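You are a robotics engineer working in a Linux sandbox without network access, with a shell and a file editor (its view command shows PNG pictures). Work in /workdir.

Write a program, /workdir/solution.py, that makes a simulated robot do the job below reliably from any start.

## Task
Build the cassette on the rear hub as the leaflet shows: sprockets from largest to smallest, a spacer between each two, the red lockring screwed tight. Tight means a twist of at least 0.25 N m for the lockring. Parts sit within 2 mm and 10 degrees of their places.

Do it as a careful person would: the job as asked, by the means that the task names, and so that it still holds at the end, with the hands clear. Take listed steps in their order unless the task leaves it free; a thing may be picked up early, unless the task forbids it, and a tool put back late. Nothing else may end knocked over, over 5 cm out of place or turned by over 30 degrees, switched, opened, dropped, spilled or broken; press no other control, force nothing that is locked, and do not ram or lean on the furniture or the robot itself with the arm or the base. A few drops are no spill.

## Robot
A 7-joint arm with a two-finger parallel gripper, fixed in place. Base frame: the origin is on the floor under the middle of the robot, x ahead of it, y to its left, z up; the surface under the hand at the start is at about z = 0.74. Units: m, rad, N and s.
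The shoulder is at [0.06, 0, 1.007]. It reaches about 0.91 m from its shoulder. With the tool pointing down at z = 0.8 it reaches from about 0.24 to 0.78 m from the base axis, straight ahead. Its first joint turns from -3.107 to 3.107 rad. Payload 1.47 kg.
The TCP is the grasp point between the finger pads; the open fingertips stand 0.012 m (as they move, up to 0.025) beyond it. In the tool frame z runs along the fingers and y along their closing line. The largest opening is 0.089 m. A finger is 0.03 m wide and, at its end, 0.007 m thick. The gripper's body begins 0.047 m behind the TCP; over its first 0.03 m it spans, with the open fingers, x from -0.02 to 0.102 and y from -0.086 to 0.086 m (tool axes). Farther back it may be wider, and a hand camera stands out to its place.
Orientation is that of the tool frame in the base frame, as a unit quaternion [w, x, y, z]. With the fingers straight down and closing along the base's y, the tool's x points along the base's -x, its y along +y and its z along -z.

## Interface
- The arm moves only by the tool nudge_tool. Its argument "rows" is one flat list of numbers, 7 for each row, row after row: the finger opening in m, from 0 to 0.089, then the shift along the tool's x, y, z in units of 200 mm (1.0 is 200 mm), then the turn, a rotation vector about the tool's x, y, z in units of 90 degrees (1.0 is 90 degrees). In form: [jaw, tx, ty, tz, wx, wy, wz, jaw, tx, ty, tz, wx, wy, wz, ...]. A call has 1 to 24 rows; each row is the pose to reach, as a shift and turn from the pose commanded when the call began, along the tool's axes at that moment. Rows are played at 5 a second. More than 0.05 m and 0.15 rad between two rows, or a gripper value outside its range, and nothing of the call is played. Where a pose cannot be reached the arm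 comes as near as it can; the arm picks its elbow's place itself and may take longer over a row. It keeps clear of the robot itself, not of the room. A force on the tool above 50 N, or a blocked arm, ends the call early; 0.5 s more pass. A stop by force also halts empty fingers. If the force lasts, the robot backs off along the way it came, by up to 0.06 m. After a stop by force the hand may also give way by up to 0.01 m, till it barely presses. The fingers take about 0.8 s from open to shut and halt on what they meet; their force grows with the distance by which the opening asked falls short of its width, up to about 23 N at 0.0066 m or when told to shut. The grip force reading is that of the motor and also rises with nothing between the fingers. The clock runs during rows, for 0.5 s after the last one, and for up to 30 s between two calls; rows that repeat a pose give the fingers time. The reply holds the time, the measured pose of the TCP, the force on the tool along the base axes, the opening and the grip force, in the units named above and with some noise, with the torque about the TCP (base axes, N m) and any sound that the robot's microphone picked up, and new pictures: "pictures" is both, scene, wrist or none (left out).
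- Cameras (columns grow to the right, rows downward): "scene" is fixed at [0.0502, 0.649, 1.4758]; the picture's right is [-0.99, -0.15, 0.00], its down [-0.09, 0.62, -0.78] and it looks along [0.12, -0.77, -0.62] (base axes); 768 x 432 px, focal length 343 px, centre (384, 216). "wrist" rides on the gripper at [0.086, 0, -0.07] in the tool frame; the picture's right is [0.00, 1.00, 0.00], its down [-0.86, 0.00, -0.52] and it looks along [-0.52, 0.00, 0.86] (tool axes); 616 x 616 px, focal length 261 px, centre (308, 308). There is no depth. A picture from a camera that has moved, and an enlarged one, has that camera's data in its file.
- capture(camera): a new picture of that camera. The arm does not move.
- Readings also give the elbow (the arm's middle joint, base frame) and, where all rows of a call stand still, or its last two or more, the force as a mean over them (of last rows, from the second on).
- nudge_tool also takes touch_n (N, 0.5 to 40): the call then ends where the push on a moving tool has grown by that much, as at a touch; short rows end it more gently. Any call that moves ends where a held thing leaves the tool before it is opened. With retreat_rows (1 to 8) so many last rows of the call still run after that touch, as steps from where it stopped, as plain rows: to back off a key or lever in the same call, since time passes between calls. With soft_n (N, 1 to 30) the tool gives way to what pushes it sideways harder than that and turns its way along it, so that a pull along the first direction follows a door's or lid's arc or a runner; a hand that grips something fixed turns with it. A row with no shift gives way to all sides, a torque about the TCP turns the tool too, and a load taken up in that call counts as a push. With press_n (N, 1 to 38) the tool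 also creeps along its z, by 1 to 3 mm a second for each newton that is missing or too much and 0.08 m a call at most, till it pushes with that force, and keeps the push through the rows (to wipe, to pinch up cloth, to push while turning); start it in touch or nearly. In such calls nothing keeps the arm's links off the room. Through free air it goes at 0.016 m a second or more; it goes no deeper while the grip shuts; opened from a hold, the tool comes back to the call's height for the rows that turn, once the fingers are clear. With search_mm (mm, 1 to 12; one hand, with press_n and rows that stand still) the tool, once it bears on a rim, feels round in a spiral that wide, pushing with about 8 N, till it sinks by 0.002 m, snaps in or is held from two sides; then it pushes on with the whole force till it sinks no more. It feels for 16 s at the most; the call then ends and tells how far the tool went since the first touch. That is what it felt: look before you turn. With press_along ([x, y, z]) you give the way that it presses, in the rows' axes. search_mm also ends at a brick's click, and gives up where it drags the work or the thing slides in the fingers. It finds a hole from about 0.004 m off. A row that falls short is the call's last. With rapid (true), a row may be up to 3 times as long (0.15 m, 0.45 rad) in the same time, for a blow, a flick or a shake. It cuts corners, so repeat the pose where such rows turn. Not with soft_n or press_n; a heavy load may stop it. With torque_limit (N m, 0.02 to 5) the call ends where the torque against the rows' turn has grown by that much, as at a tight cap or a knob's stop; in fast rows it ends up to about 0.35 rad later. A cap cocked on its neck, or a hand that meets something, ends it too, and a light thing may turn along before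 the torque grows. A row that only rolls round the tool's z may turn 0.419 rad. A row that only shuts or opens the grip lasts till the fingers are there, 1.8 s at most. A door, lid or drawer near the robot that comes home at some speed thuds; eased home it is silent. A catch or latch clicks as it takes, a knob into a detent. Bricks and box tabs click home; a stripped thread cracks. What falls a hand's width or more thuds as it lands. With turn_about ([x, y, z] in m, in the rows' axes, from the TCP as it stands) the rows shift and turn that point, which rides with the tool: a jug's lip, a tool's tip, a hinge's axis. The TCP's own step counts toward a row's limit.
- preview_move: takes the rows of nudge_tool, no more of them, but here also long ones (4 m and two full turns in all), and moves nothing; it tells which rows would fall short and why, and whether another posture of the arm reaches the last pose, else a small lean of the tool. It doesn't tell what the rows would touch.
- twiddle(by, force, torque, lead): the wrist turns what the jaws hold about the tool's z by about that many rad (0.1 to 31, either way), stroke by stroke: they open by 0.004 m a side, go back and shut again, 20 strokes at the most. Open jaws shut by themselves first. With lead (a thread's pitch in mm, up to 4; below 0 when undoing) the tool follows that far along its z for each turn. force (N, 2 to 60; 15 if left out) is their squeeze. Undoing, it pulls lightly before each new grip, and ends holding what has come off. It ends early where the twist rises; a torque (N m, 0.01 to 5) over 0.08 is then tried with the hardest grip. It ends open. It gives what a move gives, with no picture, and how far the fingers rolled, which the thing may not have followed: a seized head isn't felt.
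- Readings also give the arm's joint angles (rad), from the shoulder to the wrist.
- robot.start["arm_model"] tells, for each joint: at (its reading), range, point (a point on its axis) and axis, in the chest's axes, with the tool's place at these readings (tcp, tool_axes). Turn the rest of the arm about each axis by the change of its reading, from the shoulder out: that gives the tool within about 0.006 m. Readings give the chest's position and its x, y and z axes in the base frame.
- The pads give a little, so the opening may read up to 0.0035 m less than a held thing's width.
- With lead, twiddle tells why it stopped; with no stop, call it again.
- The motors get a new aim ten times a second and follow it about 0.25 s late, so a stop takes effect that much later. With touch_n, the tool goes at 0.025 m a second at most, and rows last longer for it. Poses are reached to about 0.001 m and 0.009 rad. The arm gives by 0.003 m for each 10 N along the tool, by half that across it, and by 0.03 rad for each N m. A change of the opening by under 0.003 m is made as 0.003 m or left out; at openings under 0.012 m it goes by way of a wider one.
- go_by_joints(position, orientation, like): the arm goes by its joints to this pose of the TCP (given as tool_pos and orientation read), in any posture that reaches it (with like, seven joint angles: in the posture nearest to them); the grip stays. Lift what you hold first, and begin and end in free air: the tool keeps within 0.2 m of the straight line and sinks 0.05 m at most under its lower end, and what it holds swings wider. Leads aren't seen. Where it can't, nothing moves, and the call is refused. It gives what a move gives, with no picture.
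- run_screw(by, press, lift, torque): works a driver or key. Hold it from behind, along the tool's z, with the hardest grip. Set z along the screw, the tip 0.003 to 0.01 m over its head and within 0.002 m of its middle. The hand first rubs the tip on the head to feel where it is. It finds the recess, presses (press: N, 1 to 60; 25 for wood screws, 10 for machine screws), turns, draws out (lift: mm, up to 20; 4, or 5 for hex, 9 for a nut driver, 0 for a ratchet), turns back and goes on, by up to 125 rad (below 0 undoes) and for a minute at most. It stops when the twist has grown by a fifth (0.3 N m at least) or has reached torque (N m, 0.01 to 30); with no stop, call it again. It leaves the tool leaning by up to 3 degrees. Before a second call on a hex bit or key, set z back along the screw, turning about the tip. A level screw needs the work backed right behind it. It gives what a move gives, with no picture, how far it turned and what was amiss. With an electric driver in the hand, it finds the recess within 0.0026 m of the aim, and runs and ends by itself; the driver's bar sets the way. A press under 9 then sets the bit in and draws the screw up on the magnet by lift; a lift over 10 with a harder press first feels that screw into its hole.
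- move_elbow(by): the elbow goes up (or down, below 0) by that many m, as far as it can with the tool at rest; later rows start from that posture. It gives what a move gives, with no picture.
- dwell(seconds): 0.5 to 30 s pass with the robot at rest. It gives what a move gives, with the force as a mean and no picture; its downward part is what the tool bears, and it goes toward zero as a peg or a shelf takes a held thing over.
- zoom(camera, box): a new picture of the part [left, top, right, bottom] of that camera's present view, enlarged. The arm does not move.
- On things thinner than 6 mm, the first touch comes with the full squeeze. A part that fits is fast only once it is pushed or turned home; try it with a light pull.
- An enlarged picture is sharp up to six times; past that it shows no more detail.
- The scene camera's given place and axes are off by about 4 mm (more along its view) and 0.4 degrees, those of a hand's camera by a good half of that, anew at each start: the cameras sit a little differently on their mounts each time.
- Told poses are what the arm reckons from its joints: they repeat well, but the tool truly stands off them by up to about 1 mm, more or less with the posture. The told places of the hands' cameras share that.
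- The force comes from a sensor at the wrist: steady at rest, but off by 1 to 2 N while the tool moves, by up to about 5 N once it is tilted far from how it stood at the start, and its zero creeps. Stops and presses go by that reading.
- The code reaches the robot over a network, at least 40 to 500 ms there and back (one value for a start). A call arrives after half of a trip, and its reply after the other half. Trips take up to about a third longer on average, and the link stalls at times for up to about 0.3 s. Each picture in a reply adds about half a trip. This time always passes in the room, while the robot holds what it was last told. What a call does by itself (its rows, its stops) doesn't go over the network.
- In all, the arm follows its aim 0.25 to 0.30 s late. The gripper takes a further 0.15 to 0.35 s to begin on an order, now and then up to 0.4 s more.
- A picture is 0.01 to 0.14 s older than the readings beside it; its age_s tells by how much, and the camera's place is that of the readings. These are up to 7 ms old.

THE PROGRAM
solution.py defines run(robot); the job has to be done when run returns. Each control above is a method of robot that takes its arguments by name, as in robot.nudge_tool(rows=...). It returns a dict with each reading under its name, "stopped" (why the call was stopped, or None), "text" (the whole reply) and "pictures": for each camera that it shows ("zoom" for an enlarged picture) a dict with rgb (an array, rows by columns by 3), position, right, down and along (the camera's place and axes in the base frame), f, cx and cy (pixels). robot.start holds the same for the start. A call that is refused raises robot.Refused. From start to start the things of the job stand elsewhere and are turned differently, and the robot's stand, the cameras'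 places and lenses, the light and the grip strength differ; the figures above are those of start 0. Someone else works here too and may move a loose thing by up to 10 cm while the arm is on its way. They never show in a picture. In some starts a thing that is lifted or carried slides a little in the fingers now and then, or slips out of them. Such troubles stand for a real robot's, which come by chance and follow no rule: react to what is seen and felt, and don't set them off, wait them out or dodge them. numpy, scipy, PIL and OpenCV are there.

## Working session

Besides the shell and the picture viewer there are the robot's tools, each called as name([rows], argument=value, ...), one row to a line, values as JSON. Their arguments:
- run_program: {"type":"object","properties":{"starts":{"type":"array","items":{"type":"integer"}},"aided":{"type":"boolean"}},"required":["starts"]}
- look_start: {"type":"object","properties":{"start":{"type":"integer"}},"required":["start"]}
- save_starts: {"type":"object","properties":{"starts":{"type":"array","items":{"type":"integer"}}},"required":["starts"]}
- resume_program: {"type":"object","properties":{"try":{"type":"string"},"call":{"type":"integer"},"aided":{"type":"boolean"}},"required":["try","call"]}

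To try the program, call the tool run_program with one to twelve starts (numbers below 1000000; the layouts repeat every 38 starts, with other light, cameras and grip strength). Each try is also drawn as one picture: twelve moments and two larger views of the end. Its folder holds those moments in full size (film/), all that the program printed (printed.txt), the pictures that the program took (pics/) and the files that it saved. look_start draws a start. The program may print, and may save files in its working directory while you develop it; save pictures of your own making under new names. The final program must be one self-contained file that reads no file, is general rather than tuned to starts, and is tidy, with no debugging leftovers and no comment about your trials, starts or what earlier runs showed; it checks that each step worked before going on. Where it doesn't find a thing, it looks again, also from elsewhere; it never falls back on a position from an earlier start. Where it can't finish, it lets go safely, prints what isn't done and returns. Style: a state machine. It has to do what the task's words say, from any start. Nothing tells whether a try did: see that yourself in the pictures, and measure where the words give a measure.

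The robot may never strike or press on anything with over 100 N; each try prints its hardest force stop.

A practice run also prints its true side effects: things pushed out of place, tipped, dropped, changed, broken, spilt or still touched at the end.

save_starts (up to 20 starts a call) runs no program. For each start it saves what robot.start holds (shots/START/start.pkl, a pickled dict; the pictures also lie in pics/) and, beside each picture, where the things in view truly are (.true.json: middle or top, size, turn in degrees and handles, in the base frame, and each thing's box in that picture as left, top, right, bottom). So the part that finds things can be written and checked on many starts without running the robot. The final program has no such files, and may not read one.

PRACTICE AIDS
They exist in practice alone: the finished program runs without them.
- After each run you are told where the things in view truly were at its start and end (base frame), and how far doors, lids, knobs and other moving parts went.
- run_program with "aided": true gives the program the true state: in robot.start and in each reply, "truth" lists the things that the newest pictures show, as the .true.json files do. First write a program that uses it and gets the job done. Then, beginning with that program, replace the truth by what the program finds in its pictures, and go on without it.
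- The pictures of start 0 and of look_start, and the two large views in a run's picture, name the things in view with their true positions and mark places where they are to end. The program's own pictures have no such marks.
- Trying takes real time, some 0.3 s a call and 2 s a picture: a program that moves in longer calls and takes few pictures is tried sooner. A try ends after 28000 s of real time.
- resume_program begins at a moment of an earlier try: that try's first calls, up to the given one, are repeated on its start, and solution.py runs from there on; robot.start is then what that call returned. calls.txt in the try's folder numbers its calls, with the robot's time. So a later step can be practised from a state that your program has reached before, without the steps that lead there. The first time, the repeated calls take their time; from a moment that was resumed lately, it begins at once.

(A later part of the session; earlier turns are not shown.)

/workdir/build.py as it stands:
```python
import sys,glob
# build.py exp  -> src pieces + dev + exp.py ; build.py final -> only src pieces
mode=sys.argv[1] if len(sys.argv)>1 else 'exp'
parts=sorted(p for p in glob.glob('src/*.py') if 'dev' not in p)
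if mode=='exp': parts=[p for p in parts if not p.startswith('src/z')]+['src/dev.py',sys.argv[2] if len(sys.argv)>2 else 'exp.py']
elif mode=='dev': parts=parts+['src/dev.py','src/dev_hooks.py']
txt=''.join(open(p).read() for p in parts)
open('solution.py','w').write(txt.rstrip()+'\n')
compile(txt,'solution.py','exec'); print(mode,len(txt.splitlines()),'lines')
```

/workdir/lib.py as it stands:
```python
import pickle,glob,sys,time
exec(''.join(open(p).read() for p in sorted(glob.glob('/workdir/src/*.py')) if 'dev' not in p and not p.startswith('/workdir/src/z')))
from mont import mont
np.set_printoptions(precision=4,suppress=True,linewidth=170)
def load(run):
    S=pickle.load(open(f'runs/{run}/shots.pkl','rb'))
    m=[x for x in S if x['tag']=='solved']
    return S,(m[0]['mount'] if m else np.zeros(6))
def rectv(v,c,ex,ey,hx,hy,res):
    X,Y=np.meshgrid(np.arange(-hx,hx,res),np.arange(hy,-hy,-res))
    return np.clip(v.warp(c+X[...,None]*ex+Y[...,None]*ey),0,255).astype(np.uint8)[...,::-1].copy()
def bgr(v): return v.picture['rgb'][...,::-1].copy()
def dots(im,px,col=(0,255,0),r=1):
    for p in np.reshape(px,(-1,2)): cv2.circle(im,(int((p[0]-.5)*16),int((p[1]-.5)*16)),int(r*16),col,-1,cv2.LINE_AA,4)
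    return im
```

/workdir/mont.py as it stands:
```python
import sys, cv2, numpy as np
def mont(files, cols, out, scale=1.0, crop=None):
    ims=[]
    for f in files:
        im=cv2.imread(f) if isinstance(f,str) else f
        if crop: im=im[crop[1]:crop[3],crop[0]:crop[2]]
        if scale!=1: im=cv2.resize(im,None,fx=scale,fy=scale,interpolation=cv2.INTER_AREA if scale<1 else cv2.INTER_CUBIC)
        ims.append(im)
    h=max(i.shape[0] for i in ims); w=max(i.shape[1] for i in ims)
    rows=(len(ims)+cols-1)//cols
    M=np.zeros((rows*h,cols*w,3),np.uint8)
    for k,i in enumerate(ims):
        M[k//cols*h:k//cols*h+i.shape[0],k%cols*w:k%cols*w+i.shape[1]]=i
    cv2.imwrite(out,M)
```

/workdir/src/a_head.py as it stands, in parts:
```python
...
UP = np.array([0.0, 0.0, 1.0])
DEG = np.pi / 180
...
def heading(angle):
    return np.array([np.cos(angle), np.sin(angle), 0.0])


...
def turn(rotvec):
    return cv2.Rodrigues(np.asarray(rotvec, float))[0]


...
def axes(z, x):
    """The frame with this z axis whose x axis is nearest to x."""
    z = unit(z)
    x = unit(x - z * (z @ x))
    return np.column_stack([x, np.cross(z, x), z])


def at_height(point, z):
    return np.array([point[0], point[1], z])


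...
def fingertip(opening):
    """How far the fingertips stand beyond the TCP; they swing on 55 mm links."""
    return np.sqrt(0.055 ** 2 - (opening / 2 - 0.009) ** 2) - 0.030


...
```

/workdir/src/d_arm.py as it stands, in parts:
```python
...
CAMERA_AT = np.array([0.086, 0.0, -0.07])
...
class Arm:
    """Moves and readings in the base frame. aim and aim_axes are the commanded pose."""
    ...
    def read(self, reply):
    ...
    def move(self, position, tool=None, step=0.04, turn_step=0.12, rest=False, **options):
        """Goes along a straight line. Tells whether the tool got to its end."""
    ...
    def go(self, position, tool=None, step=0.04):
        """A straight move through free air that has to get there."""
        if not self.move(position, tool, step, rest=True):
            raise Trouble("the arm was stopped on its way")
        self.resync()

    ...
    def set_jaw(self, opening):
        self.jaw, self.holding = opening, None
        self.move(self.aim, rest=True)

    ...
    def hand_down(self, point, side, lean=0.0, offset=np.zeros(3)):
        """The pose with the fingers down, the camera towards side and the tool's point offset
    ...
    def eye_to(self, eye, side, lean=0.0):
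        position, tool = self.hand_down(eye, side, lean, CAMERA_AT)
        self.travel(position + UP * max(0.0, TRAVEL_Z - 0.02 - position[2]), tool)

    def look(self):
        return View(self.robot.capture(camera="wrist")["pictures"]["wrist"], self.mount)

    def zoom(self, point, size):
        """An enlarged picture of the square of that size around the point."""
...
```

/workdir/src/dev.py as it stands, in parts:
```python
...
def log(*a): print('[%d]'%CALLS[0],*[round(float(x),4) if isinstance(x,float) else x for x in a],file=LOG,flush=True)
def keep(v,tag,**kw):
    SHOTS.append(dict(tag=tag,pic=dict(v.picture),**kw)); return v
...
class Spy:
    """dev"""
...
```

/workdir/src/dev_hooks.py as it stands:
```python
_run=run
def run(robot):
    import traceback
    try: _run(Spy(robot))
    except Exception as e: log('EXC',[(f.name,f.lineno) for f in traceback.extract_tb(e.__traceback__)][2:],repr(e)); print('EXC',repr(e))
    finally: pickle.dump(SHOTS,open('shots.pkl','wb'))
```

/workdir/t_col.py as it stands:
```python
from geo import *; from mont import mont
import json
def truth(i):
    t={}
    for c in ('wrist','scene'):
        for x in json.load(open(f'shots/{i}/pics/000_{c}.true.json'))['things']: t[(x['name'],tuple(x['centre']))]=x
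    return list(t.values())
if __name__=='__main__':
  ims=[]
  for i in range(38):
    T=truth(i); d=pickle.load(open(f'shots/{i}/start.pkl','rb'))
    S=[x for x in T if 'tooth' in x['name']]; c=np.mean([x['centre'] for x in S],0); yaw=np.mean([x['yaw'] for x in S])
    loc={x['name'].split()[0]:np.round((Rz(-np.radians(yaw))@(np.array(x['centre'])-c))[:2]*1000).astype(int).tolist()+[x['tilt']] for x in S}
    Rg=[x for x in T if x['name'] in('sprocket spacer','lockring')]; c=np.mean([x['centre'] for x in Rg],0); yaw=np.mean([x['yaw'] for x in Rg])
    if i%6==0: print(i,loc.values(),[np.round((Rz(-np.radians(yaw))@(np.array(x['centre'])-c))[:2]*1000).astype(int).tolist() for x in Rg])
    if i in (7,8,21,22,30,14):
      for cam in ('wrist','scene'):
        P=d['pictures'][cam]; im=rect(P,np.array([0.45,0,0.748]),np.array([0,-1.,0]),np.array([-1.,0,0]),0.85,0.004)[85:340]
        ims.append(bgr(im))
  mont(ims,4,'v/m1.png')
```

```bash
cd /workdir && cat > exp.py <<'E'
def run(robot):
    robot=Spy(robot); arm=Arm(robot); arm.jaw=0.05
    c=np.array([0.7101,-0.0497,0]); tips=fingertip(0.042)
    for depth,ang in ((0.8895,-0.5),(0.8880,-0.5),(0.8880,-0.6),(0.8880,-0.7),(0.893,-0.5)):
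        arm.set_jaw(0.05); arm.go(at_height(c,depth+tips),axes(-UP,heading(ang))); t0=arm.torque[2]
        arm.set_jaw(0.0); out=[]; w=arm.width; g=arm.reply['grip_force']; f=arm.force
        for k in range(14):
            arm.move(arm.aim,arm.aim_axes@turn(UP*(0.012 if k<6 else 0.05)),rest=True); out.append((round(arm.torque[2]-t0,2),round(arm.width*1e3,1)))
        log(depth,ang,w,g,f,[float(o[0]) for o in out],[o[1] for o in out])
    arm.set_jaw(0.05)
E
python3 build.py exp
```

```text
exp 898 lines
```

resume_program(try="024_start2", call=353)

```text
start 2: the program ran to its end; ended at 1037 s after 86 calls; force stops 0; side effects: none; picture: runs/026_start2/film.png
truly, at the start (base frame, m): twenty-eight tooth sprocket middle [0.721, 0.147, 0.806], turned -76.0 degrees; sprocket spacer middle [0.599, -0.173, 0.759], turned -114.0 degrees; twenty-four tooth sprocket middle [0.69, 0.268, 0.798], turned -76.0 degrees; sprocket spacer middle [0.568, -0.241, 0.759], turned -114.0 degrees; twenty-one tooth sprocket middle [0.642, 0.256, 0.793], turned -76.0 degrees; sprocket spacer middle [0.538, -0.309, 0.759], turned -114.0 degrees; eighteen tooth sprocket middle [0.673, 0.135, 0.787], turned -76.0 degrees; sprocket spacer middle [0.669, -0.204, 0.759], turned -114.0 degrees; sixteen tooth sprocket middle [0.626, 0.123, 0.783], turned -76.0 degrees; sprocket spacer middle [0.638, -0.272, 0.759], turned -114.0 degrees; fourteen tooth sprocket middle [0.595, 0.244, 0.779], turned -76.0 degrees; lockring middle [0.607, -0.341, 0.761], turned -114.0 degrees
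truly, at the end (base frame, m): twenty-eight tooth sprocket middle [0.71, -0.05, 0.859], turned 149.0 degrees; twenty-four tooth sprocket middle [0.71, -0.05, 0.864], turned 148.0 degrees; twenty-one tooth sprocket middle [0.71, -0.05, 0.87], turned 150.0 degrees; eighteen tooth sprocket middle [0.676, 0.137, 0.787], turned -75.0 degrees; sixteen tooth sprocket middle [0.626, 0.123, 0.783], turned -76.0 degrees; sprocket spacer middle [0.71, -0.05, 0.873], turned -45.0 degrees; fourteen tooth sprocket middle [0.71, -0.05, 0.883], turned 150.0 degrees; lockring middle [0.71, -0.05, 0.892], turned -44.0 degrees; leaflet middle [0.888, 0.09, 0.873], turned -89.0 degrees; spacer board middle [0.603, -0.257, 0.748], turned -114.0 degrees; sprocket rack middle [0.659, 0.193, 0.751], turned -76.0 degrees
```

```bash
cd /workdir && cut -c1-560 runs/026_start2/log.txt
```

```text
[17] 0.8895 -0.5 0.0421 20.8 [ 0.04 -0.17 -0.13] [0.24, 0.24, 0.22, 0.21, 0.21, 0.18, 0.13, 0.08, 0.02, 0.17, 0.31, 0.37, 0.24, 0.22] [42.1, 42.1, 42.1, 42.1, 42.1, 42.1, 42.1, 41.6, 41.1, 40.8, 41.1, 41.6, 41.6, 42.1]
[34] 0.888 -0.5 0.0421 20.6 [ 0.11  0.03 -0.25] [0.21, 0.23, 0.23, 0.2, 0.19, 0.19, 0.13, 0.1, 0.01, 0.22, 0.39, 0.36, 0.26, 0.2] [42.1, 42.1, 42.1, 42.1, 42.1, 42.1, 42.1, 41.6, 41.1, 40.8, 41.1, 41.6, 41.6, 42.1]
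[51] 0.888 -0.6 0.0421 20.7 [ 0.09 -0.11 -0.24] [0.16, 0.16, 0.15, 0.13, 0.13, 0.1, 0.02, 0.23, 0.3, 0.37, 0.27, 0.25, 0.18, 0.15] [42.1, 42.1, 41.6, 41.6, 41.6, 41.6, 41.1, 40.8, 41.1, 41.6, 41.6, 42.1, 42.1, 42.1]
[68] 0.888 -0.7 0.0416 21.3 [ 0.2  -0.12 -0.15] [0.03, 0.04, 0.02, 0.13, 0.18, 0.22, 0.36, 0.36, 0.26, 0.21, 0.15, 0.13, 0.09, 0.03] [41.1, 41.1, 41.1, 41.1, 41.1, 40.8, 41.1, 41.6, 41.6, 42.1, 42.1, 42.1, 41.6, 41.1]
[85] 0.893 -0.5 0.0421 20.9 [-0.02 -0.13 -0.16] [0.25, 0.23, 0.22, 0.21, 0.2, 0.19, 0.14, 0.1, 0.01, 0.17, 0.33, 0.38, 0.26, 0.24] [42.1, 42.1, 42.1, 42.1, 42.1, 42.1, 42.1, 41.6, 41.1, 40.8, 41.1, 41.6, 41.6, 42.1]
```

```bash
cd /workdir
cat > exp.py <<'E'
def run(robot):
    robot=Spy(robot); arm=Arm(robot); arm.set_jaw(0.089)
    L=np.array([0.888,0.09,0.873]); n=heading(np.radians(1))
    arm.eye_to(at_height(L-0.27*n,1.14),n,60*DEG-15*DEG)
    v=arm.look()
    keep(arm.zoom(L,0.40),'leaf')
    keep(arm.zoom(L+np.array([0,0.09,-0.0]),0.2),'leaf')
    R=np.array([0.64,0.2,0.79])
    arm.eye_to(at_height(R+np.array([0.13,0.03,0]),1.08),heading(0.25),0)
    keep(arm.zoom(R,0.2),'leaf')
E
python3 build.py exp
```

```text
exp 898 lines
```

run_program(starts=[2])

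```text
start 2: the program crashed; ended at 1 s after 1 calls; force stops 0; side effects: none; picture: runs/027_start2/film.png
truly, at the start (base frame, m): twenty-eight tooth sprocket middle [0.721, 0.147, 0.806], turned -76.0 degrees; sprocket spacer middle [0.599, -0.173, 0.759], turned -114.0 degrees; twenty-four tooth sprocket middle [0.69, 0.268, 0.798], turned -76.0 degrees; sprocket spacer middle [0.568, -0.241, 0.759], turned -114.0 degrees; twenty-one tooth sprocket middle [0.642, 0.256, 0.793], turned -76.0 degrees; sprocket spacer middle [0.538, -0.309, 0.759], turned -114.0 degrees; eighteen tooth sprocket middle [0.673, 0.135, 0.787], turned -76.0 degrees; sprocket spacer middle [0.669, -0.204, 0.759], turned -114.0 degrees; sixteen tooth sprocket middle [0.626, 0.123, 0.783], turned -76.0 degrees; sprocket spacer middle [0.638, -0.272, 0.759], turned -114.0 degrees; fourteen tooth sprocket middle [0.595, 0.244, 0.779], turned -76.0 degrees; lockring middle [0.607, -0.341, 0.761], turned -114.0 degrees
truly, at the end (base frame, m): twenty-eight tooth sprocket middle [0.721, 0.147, 0.806], turned -76.0 degrees; sprocket spacer middle [0.599, -0.173, 0.759], turned -114.0 degrees; twenty-four tooth sprocket middle [0.69, 0.268, 0.798], turned -76.0 degrees; sprocket spacer middle [0.568, -0.241, 0.759], turned -114.0 degrees; twenty-one tooth sprocket middle [0.642, 0.256, 0.793], turned -76.0 degrees; sprocket spacer middle [0.538, -0.309, 0.759], turned -114.0 degrees; eighteen tooth sprocket middle [0.673, 0.135, 0.787], turned -76.0 degrees; sprocket spacer middle [0.669, -0.204, 0.759], turned -114.0 degrees; sixteen tooth sprocket middle [0.626, 0.123, 0.783], turned -76.0 degrees; sprocket spacer middle [0.638, -0.272, 0.759], turned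 -114.0 degrees; fourteen tooth sprocket middle [0.595, 0.244, 0.779], turned -76.0 degrees; lockring middle [0.607, -0.341, 0.761], turned -114.0 degrees
Traceback (most recent call last):
  File "solution.py", line 892, in run
    arm.eye_to(at_height(L-0.27*n,1.14),n,60*DEG-15*DEG)
    ~~~~~~~~~~^^^^^^^^^^^^^^^^^^^^^^^^^^^^^^^^^^^^^^^^^^
  File "solution.py", line 550, in eye_to
    position, tool = self.hand_down(eye, side, lean, CAMERA_AT)
                     ~~~~~~~~~~~~~~^^^^^^^^^^^^^^^^^^^^^^^^^^^^
  File "solution.py", line 547, in hand_down
    raise Trouble("a place is out of reach")
<run_path>.Trouble: a place is out of reach
```

```bash
cd /workdir && python3 - <<'E'
exec(open('lib.py').read())
S,_=load('027_start2')
ims=[cv2.resize(s['pic']['rgb'][...,::-1],(700,700),interpolation=cv2.INTER_AREA) for s in S if s['tag']=='leaf']
print(len(ims)); mont([ims[0],ims[2]],2,'v/m.png')
E
```

```text
Traceback (most recent call last):
  File "<stdin>", line 2, in <module>
  File "<string>", line 6, in load
FileNotFoundError: [Errno 2] No such file or directory: 'runs/027_start2/shots.pkl'
```

View /workdir/v/m.png

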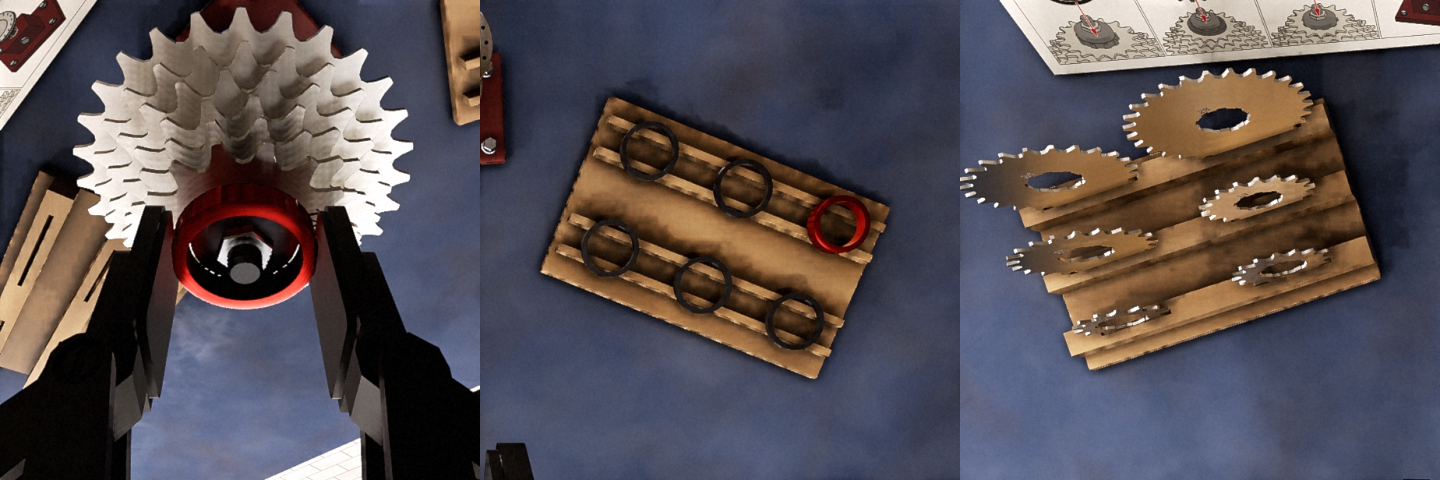

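```bash
cd /workdir && sed -i "s|sys.argv\[2\] if len(sys.argv)>2 else 'exp.py'\]|sys.argv[2] if len(sys.argv)>2 else 'exp.py','src/dev_hooks.py']|" build.py && cat > exp.py <<'E'
def run(robot):
    arm=Arm(robot); arm.set_jaw(0.089)
    L=np.array([0.888,0.09,0.873]); n=heading(np.radians(1))
    arm.eye_to(at_height(L-0.33*n,1.14),-n,10*DEG)
    keep(arm.zoom(L,0.36),'leaf')
    R=np.array([0.64,0.2,0.79])
    arm.eye_to(at_height(R+np.array([0.13,0.03,0]),1.06),heading(0.25),0)
    keep(arm.zoom(R,0.2),'leaf')
E
python3 build.py exp
```

```text
exp 902 lines
```

run_program(starts=[2])

```text
start 2: the program ran to its end; ended at 1 s after 1 calls; force stops 0; side effects: none; picture: runs/028_start2/film.png
truly, at the start (base frame, m): twenty-eight tooth sprocket middle [0.721, 0.147, 0.806], turned -76.0 degrees; sprocket spacer middle [0.599, -0.173, 0.759], turned -114.0 degrees; twenty-four tooth sprocket middle [0.69, 0.268, 0.798], turned -76.0 degrees; sprocket spacer middle [0.568, -0.241, 0.759], turned -114.0 degrees; twenty-one tooth sprocket middle [0.642, 0.256, 0.793], turned -76.0 degrees; sprocket spacer middle [0.538, -0.309, 0.759], turned -114.0 degrees; eighteen tooth sprocket middle [0.673, 0.135, 0.787], turned -76.0 degrees; sprocket spacer middle [0.669, -0.204, 0.759], turned -114.0 degrees; sixteen tooth sprocket middle [0.626, 0.123, 0.783], turned -76.0 degrees; sprocket spacer middle [0.638, -0.272, 0.759], turned -114.0 degrees; fourteen tooth sprocket middle [0.595, 0.244, 0.779], turned -76.0 degrees; lockring middle [0.607, -0.341, 0.761], turned -114.0 degrees
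truly, at the end (base frame, m): twenty-eight tooth sprocket middle [0.721, 0.147, 0.806], turned -76.0 degrees; sprocket spacer middle [0.599, -0.173, 0.759], turned -114.0 degrees; twenty-four tooth sprocket middle [0.69, 0.268, 0.798], turned -76.0 degrees; sprocket spacer middle [0.568, -0.241, 0.759], turned -114.0 degrees; twenty-one tooth sprocket middle [0.642, 0.256, 0.793], turned -76.0 degrees; sprocket spacer middle [0.538, -0.309, 0.759], turned -114.0 degrees; eighteen tooth sprocket middle [0.673, 0.135, 0.787], turned -76.0 degrees; sprocket spacer middle [0.669, -0.204, 0.759], turned -114.0 degrees; sixteen tooth sprocket middle [0.626, 0.123, 0.783], turned -76.0 degrees; sprocket spacer middle [0.638, -0.272, 0.759], turned -114.0 degrees; fourteen tooth sprocket middle [0.595, 0.244, 0.779], turned -76.0 degrees; lockring middle [0.607, -0.341, 0.761], turned -114.0 degrees
EXC Trouble('a place is out of reach')
```

```bash
cd /workdir && cat runs/028_start2/log.txt; python3 - <<'E'
exec(open('lib.py').read())
S,_=load('028_start2')
ims=[cv2.resize(s['pic']['rgb'][...,::-1],(720,720),interpolation=cv2.INTER_CUBIC) for s in S if s['tag']=='leaf']
print(len(ims)); mont(ims,2,'v/m.png')
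E
```

```text
[1] EXC [('eye_to', 550), ('hand_down', 547)] Trouble('a place is out of reach')
0Traceback (most recent call last):
  File "<stdin>", line 4, in <module>
  File "/workdir/mont.py", line 9, in mont
    h=max(i.shape[0] for i in ims); w=max(i.shape[1] for i in ims)
ValueError: max() iterable argument is empty
```

```bash
cd /workdir && cat > exp.py <<'E'
def run(robot):
    arm=Arm(robot); arm.set_jaw(0.089)
    L=np.array([0.888,0.09,0.873]); n=heading(np.radians(1))
    arm.eye_to(at_height(L-0.33*n,1.16),heading(2.0),21*DEG)
    keep(arm.zoom(L,0.36),'leaf')
    R=np.array([0.64,0.2,0.79])
    arm.eye_to(at_height(R+np.array([0.13,0.03,0]),1.06),heading(0.25),0)
    keep(arm.zoom(R,0.2),'leaf')
E
python3 build.py exp; python3 - <<'E'
exec(open('lib.py').read())
class R: start=pickle.load(open('shots/2/start.pkl','rb'))
a=Arm(R); L=np.array([0.888,0.09,0.873]); n=heading(np.radians(1))
print(a.hand_down(at_height(L-0.33*n,1.16),heading(2.0),21*DEG,CAMERA_AT)[0]); print(a.hand_down(np.array([.77,.23,1.06]),heading(.25),0,CAMERA_AT)[0])
from t_col import truth
import json
for i in range(38):
    T=truth(i); names={x['name'] for x in T}
    if i==0: print(names)
    break
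E
```

```text
exp 902 lines
[0.6171 0.01   1.1026]
[0.6867 0.2087 0.99  ]
{'twenty-one tooth sprocket', 'eighteen tooth sprocket', 'lockring', 'sprocket spacer', 'twenty-eight tooth sprocket', 'fourteen tooth sprocket', 'twenty-four tooth sprocket', 'sixteen tooth sprocket'}
```

run_program(starts=[2])

```text
start 2: the program ran to its end; ended at 8 s after 5 calls; force stops 0; side effects: none; picture: runs/029_start2/film.png
truly, at the start (base frame, m): twenty-eight tooth sprocket middle [0.721, 0.147, 0.806], turned -76.0 degrees; sprocket spacer middle [0.599, -0.173, 0.759], turned -114.0 degrees; twenty-four tooth sprocket middle [0.69, 0.268, 0.798], turned -76.0 degrees; sprocket spacer middle [0.568, -0.241, 0.759], turned -114.0 degrees; twenty-one tooth sprocket middle [0.642, 0.256, 0.793], turned -76.0 degrees; sprocket spacer middle [0.538, -0.309, 0.759], turned -114.0 degrees; eighteen tooth sprocket middle [0.673, 0.135, 0.787], turned -76.0 degrees; sprocket spacer middle [0.669, -0.204, 0.759], turned -114.0 degrees; sixteen tooth sprocket middle [0.626, 0.123, 0.783], turned -76.0 degrees; sprocket spacer middle [0.638, -0.272, 0.759], turned -114.0 degrees; fourteen tooth sprocket middle [0.595, 0.244, 0.779], turned -76.0 degrees; lockring middle [0.607, -0.341, 0.761], turned -114.0 degrees
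truly, at the end (base frame, m): twenty-eight tooth sprocket middle [0.721, 0.147, 0.806], turned -76.0 degrees; sprocket spacer middle [0.599, -0.173, 0.759], turned -114.0 degrees; twenty-four tooth sprocket middle [0.69, 0.268, 0.798], turned -76.0 degrees; sprocket spacer middle [0.568, -0.241, 0.759], turned -114.0 degrees; twenty-one tooth sprocket middle [0.642, 0.256, 0.793], turned -76.0 degrees; sprocket spacer middle [0.538, -0.309, 0.759], turned -114.0 degrees; eighteen tooth sprocket middle [0.673, 0.135, 0.787], turned -76.0 degrees; sprocket spacer middle [0.669, -0.204, 0.759], turned -114.0 degrees; sixteen tooth sprocket middle [0.626, 0.123, 0.783], turned -76.0 degrees; sprocket spacer middle [0.638, -0.272, 0.759], turned -114.0 degrees; fourteen tooth sprocket middle [0.595, 0.244, 0.779], turned -76.0 degrees; lockring middle [0.607, -0.341, 0.761], turned -114.0 degrees; sprocket rack middle [0.66, 0.194, 0.751], turned -76.0 degrees; leaflet middle [0.888, 0.09, 0.873], turned -89.0 degrees
```

```bash
cd /workdir && cat runs/029_start2/log.txt; python3 - <<'E'
exec(open('lib.py').read())
S,_=load('029_start2')
ims=[cv2.resize(s['pic']['rgb'][...,::-1],(720,720),interpolation=cv2.INTER_CUBIC) for s in S if s['tag']=='leaf']
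print(len(ims)); mont(ims,2,'v/m.png')
E
```

```text
2
```

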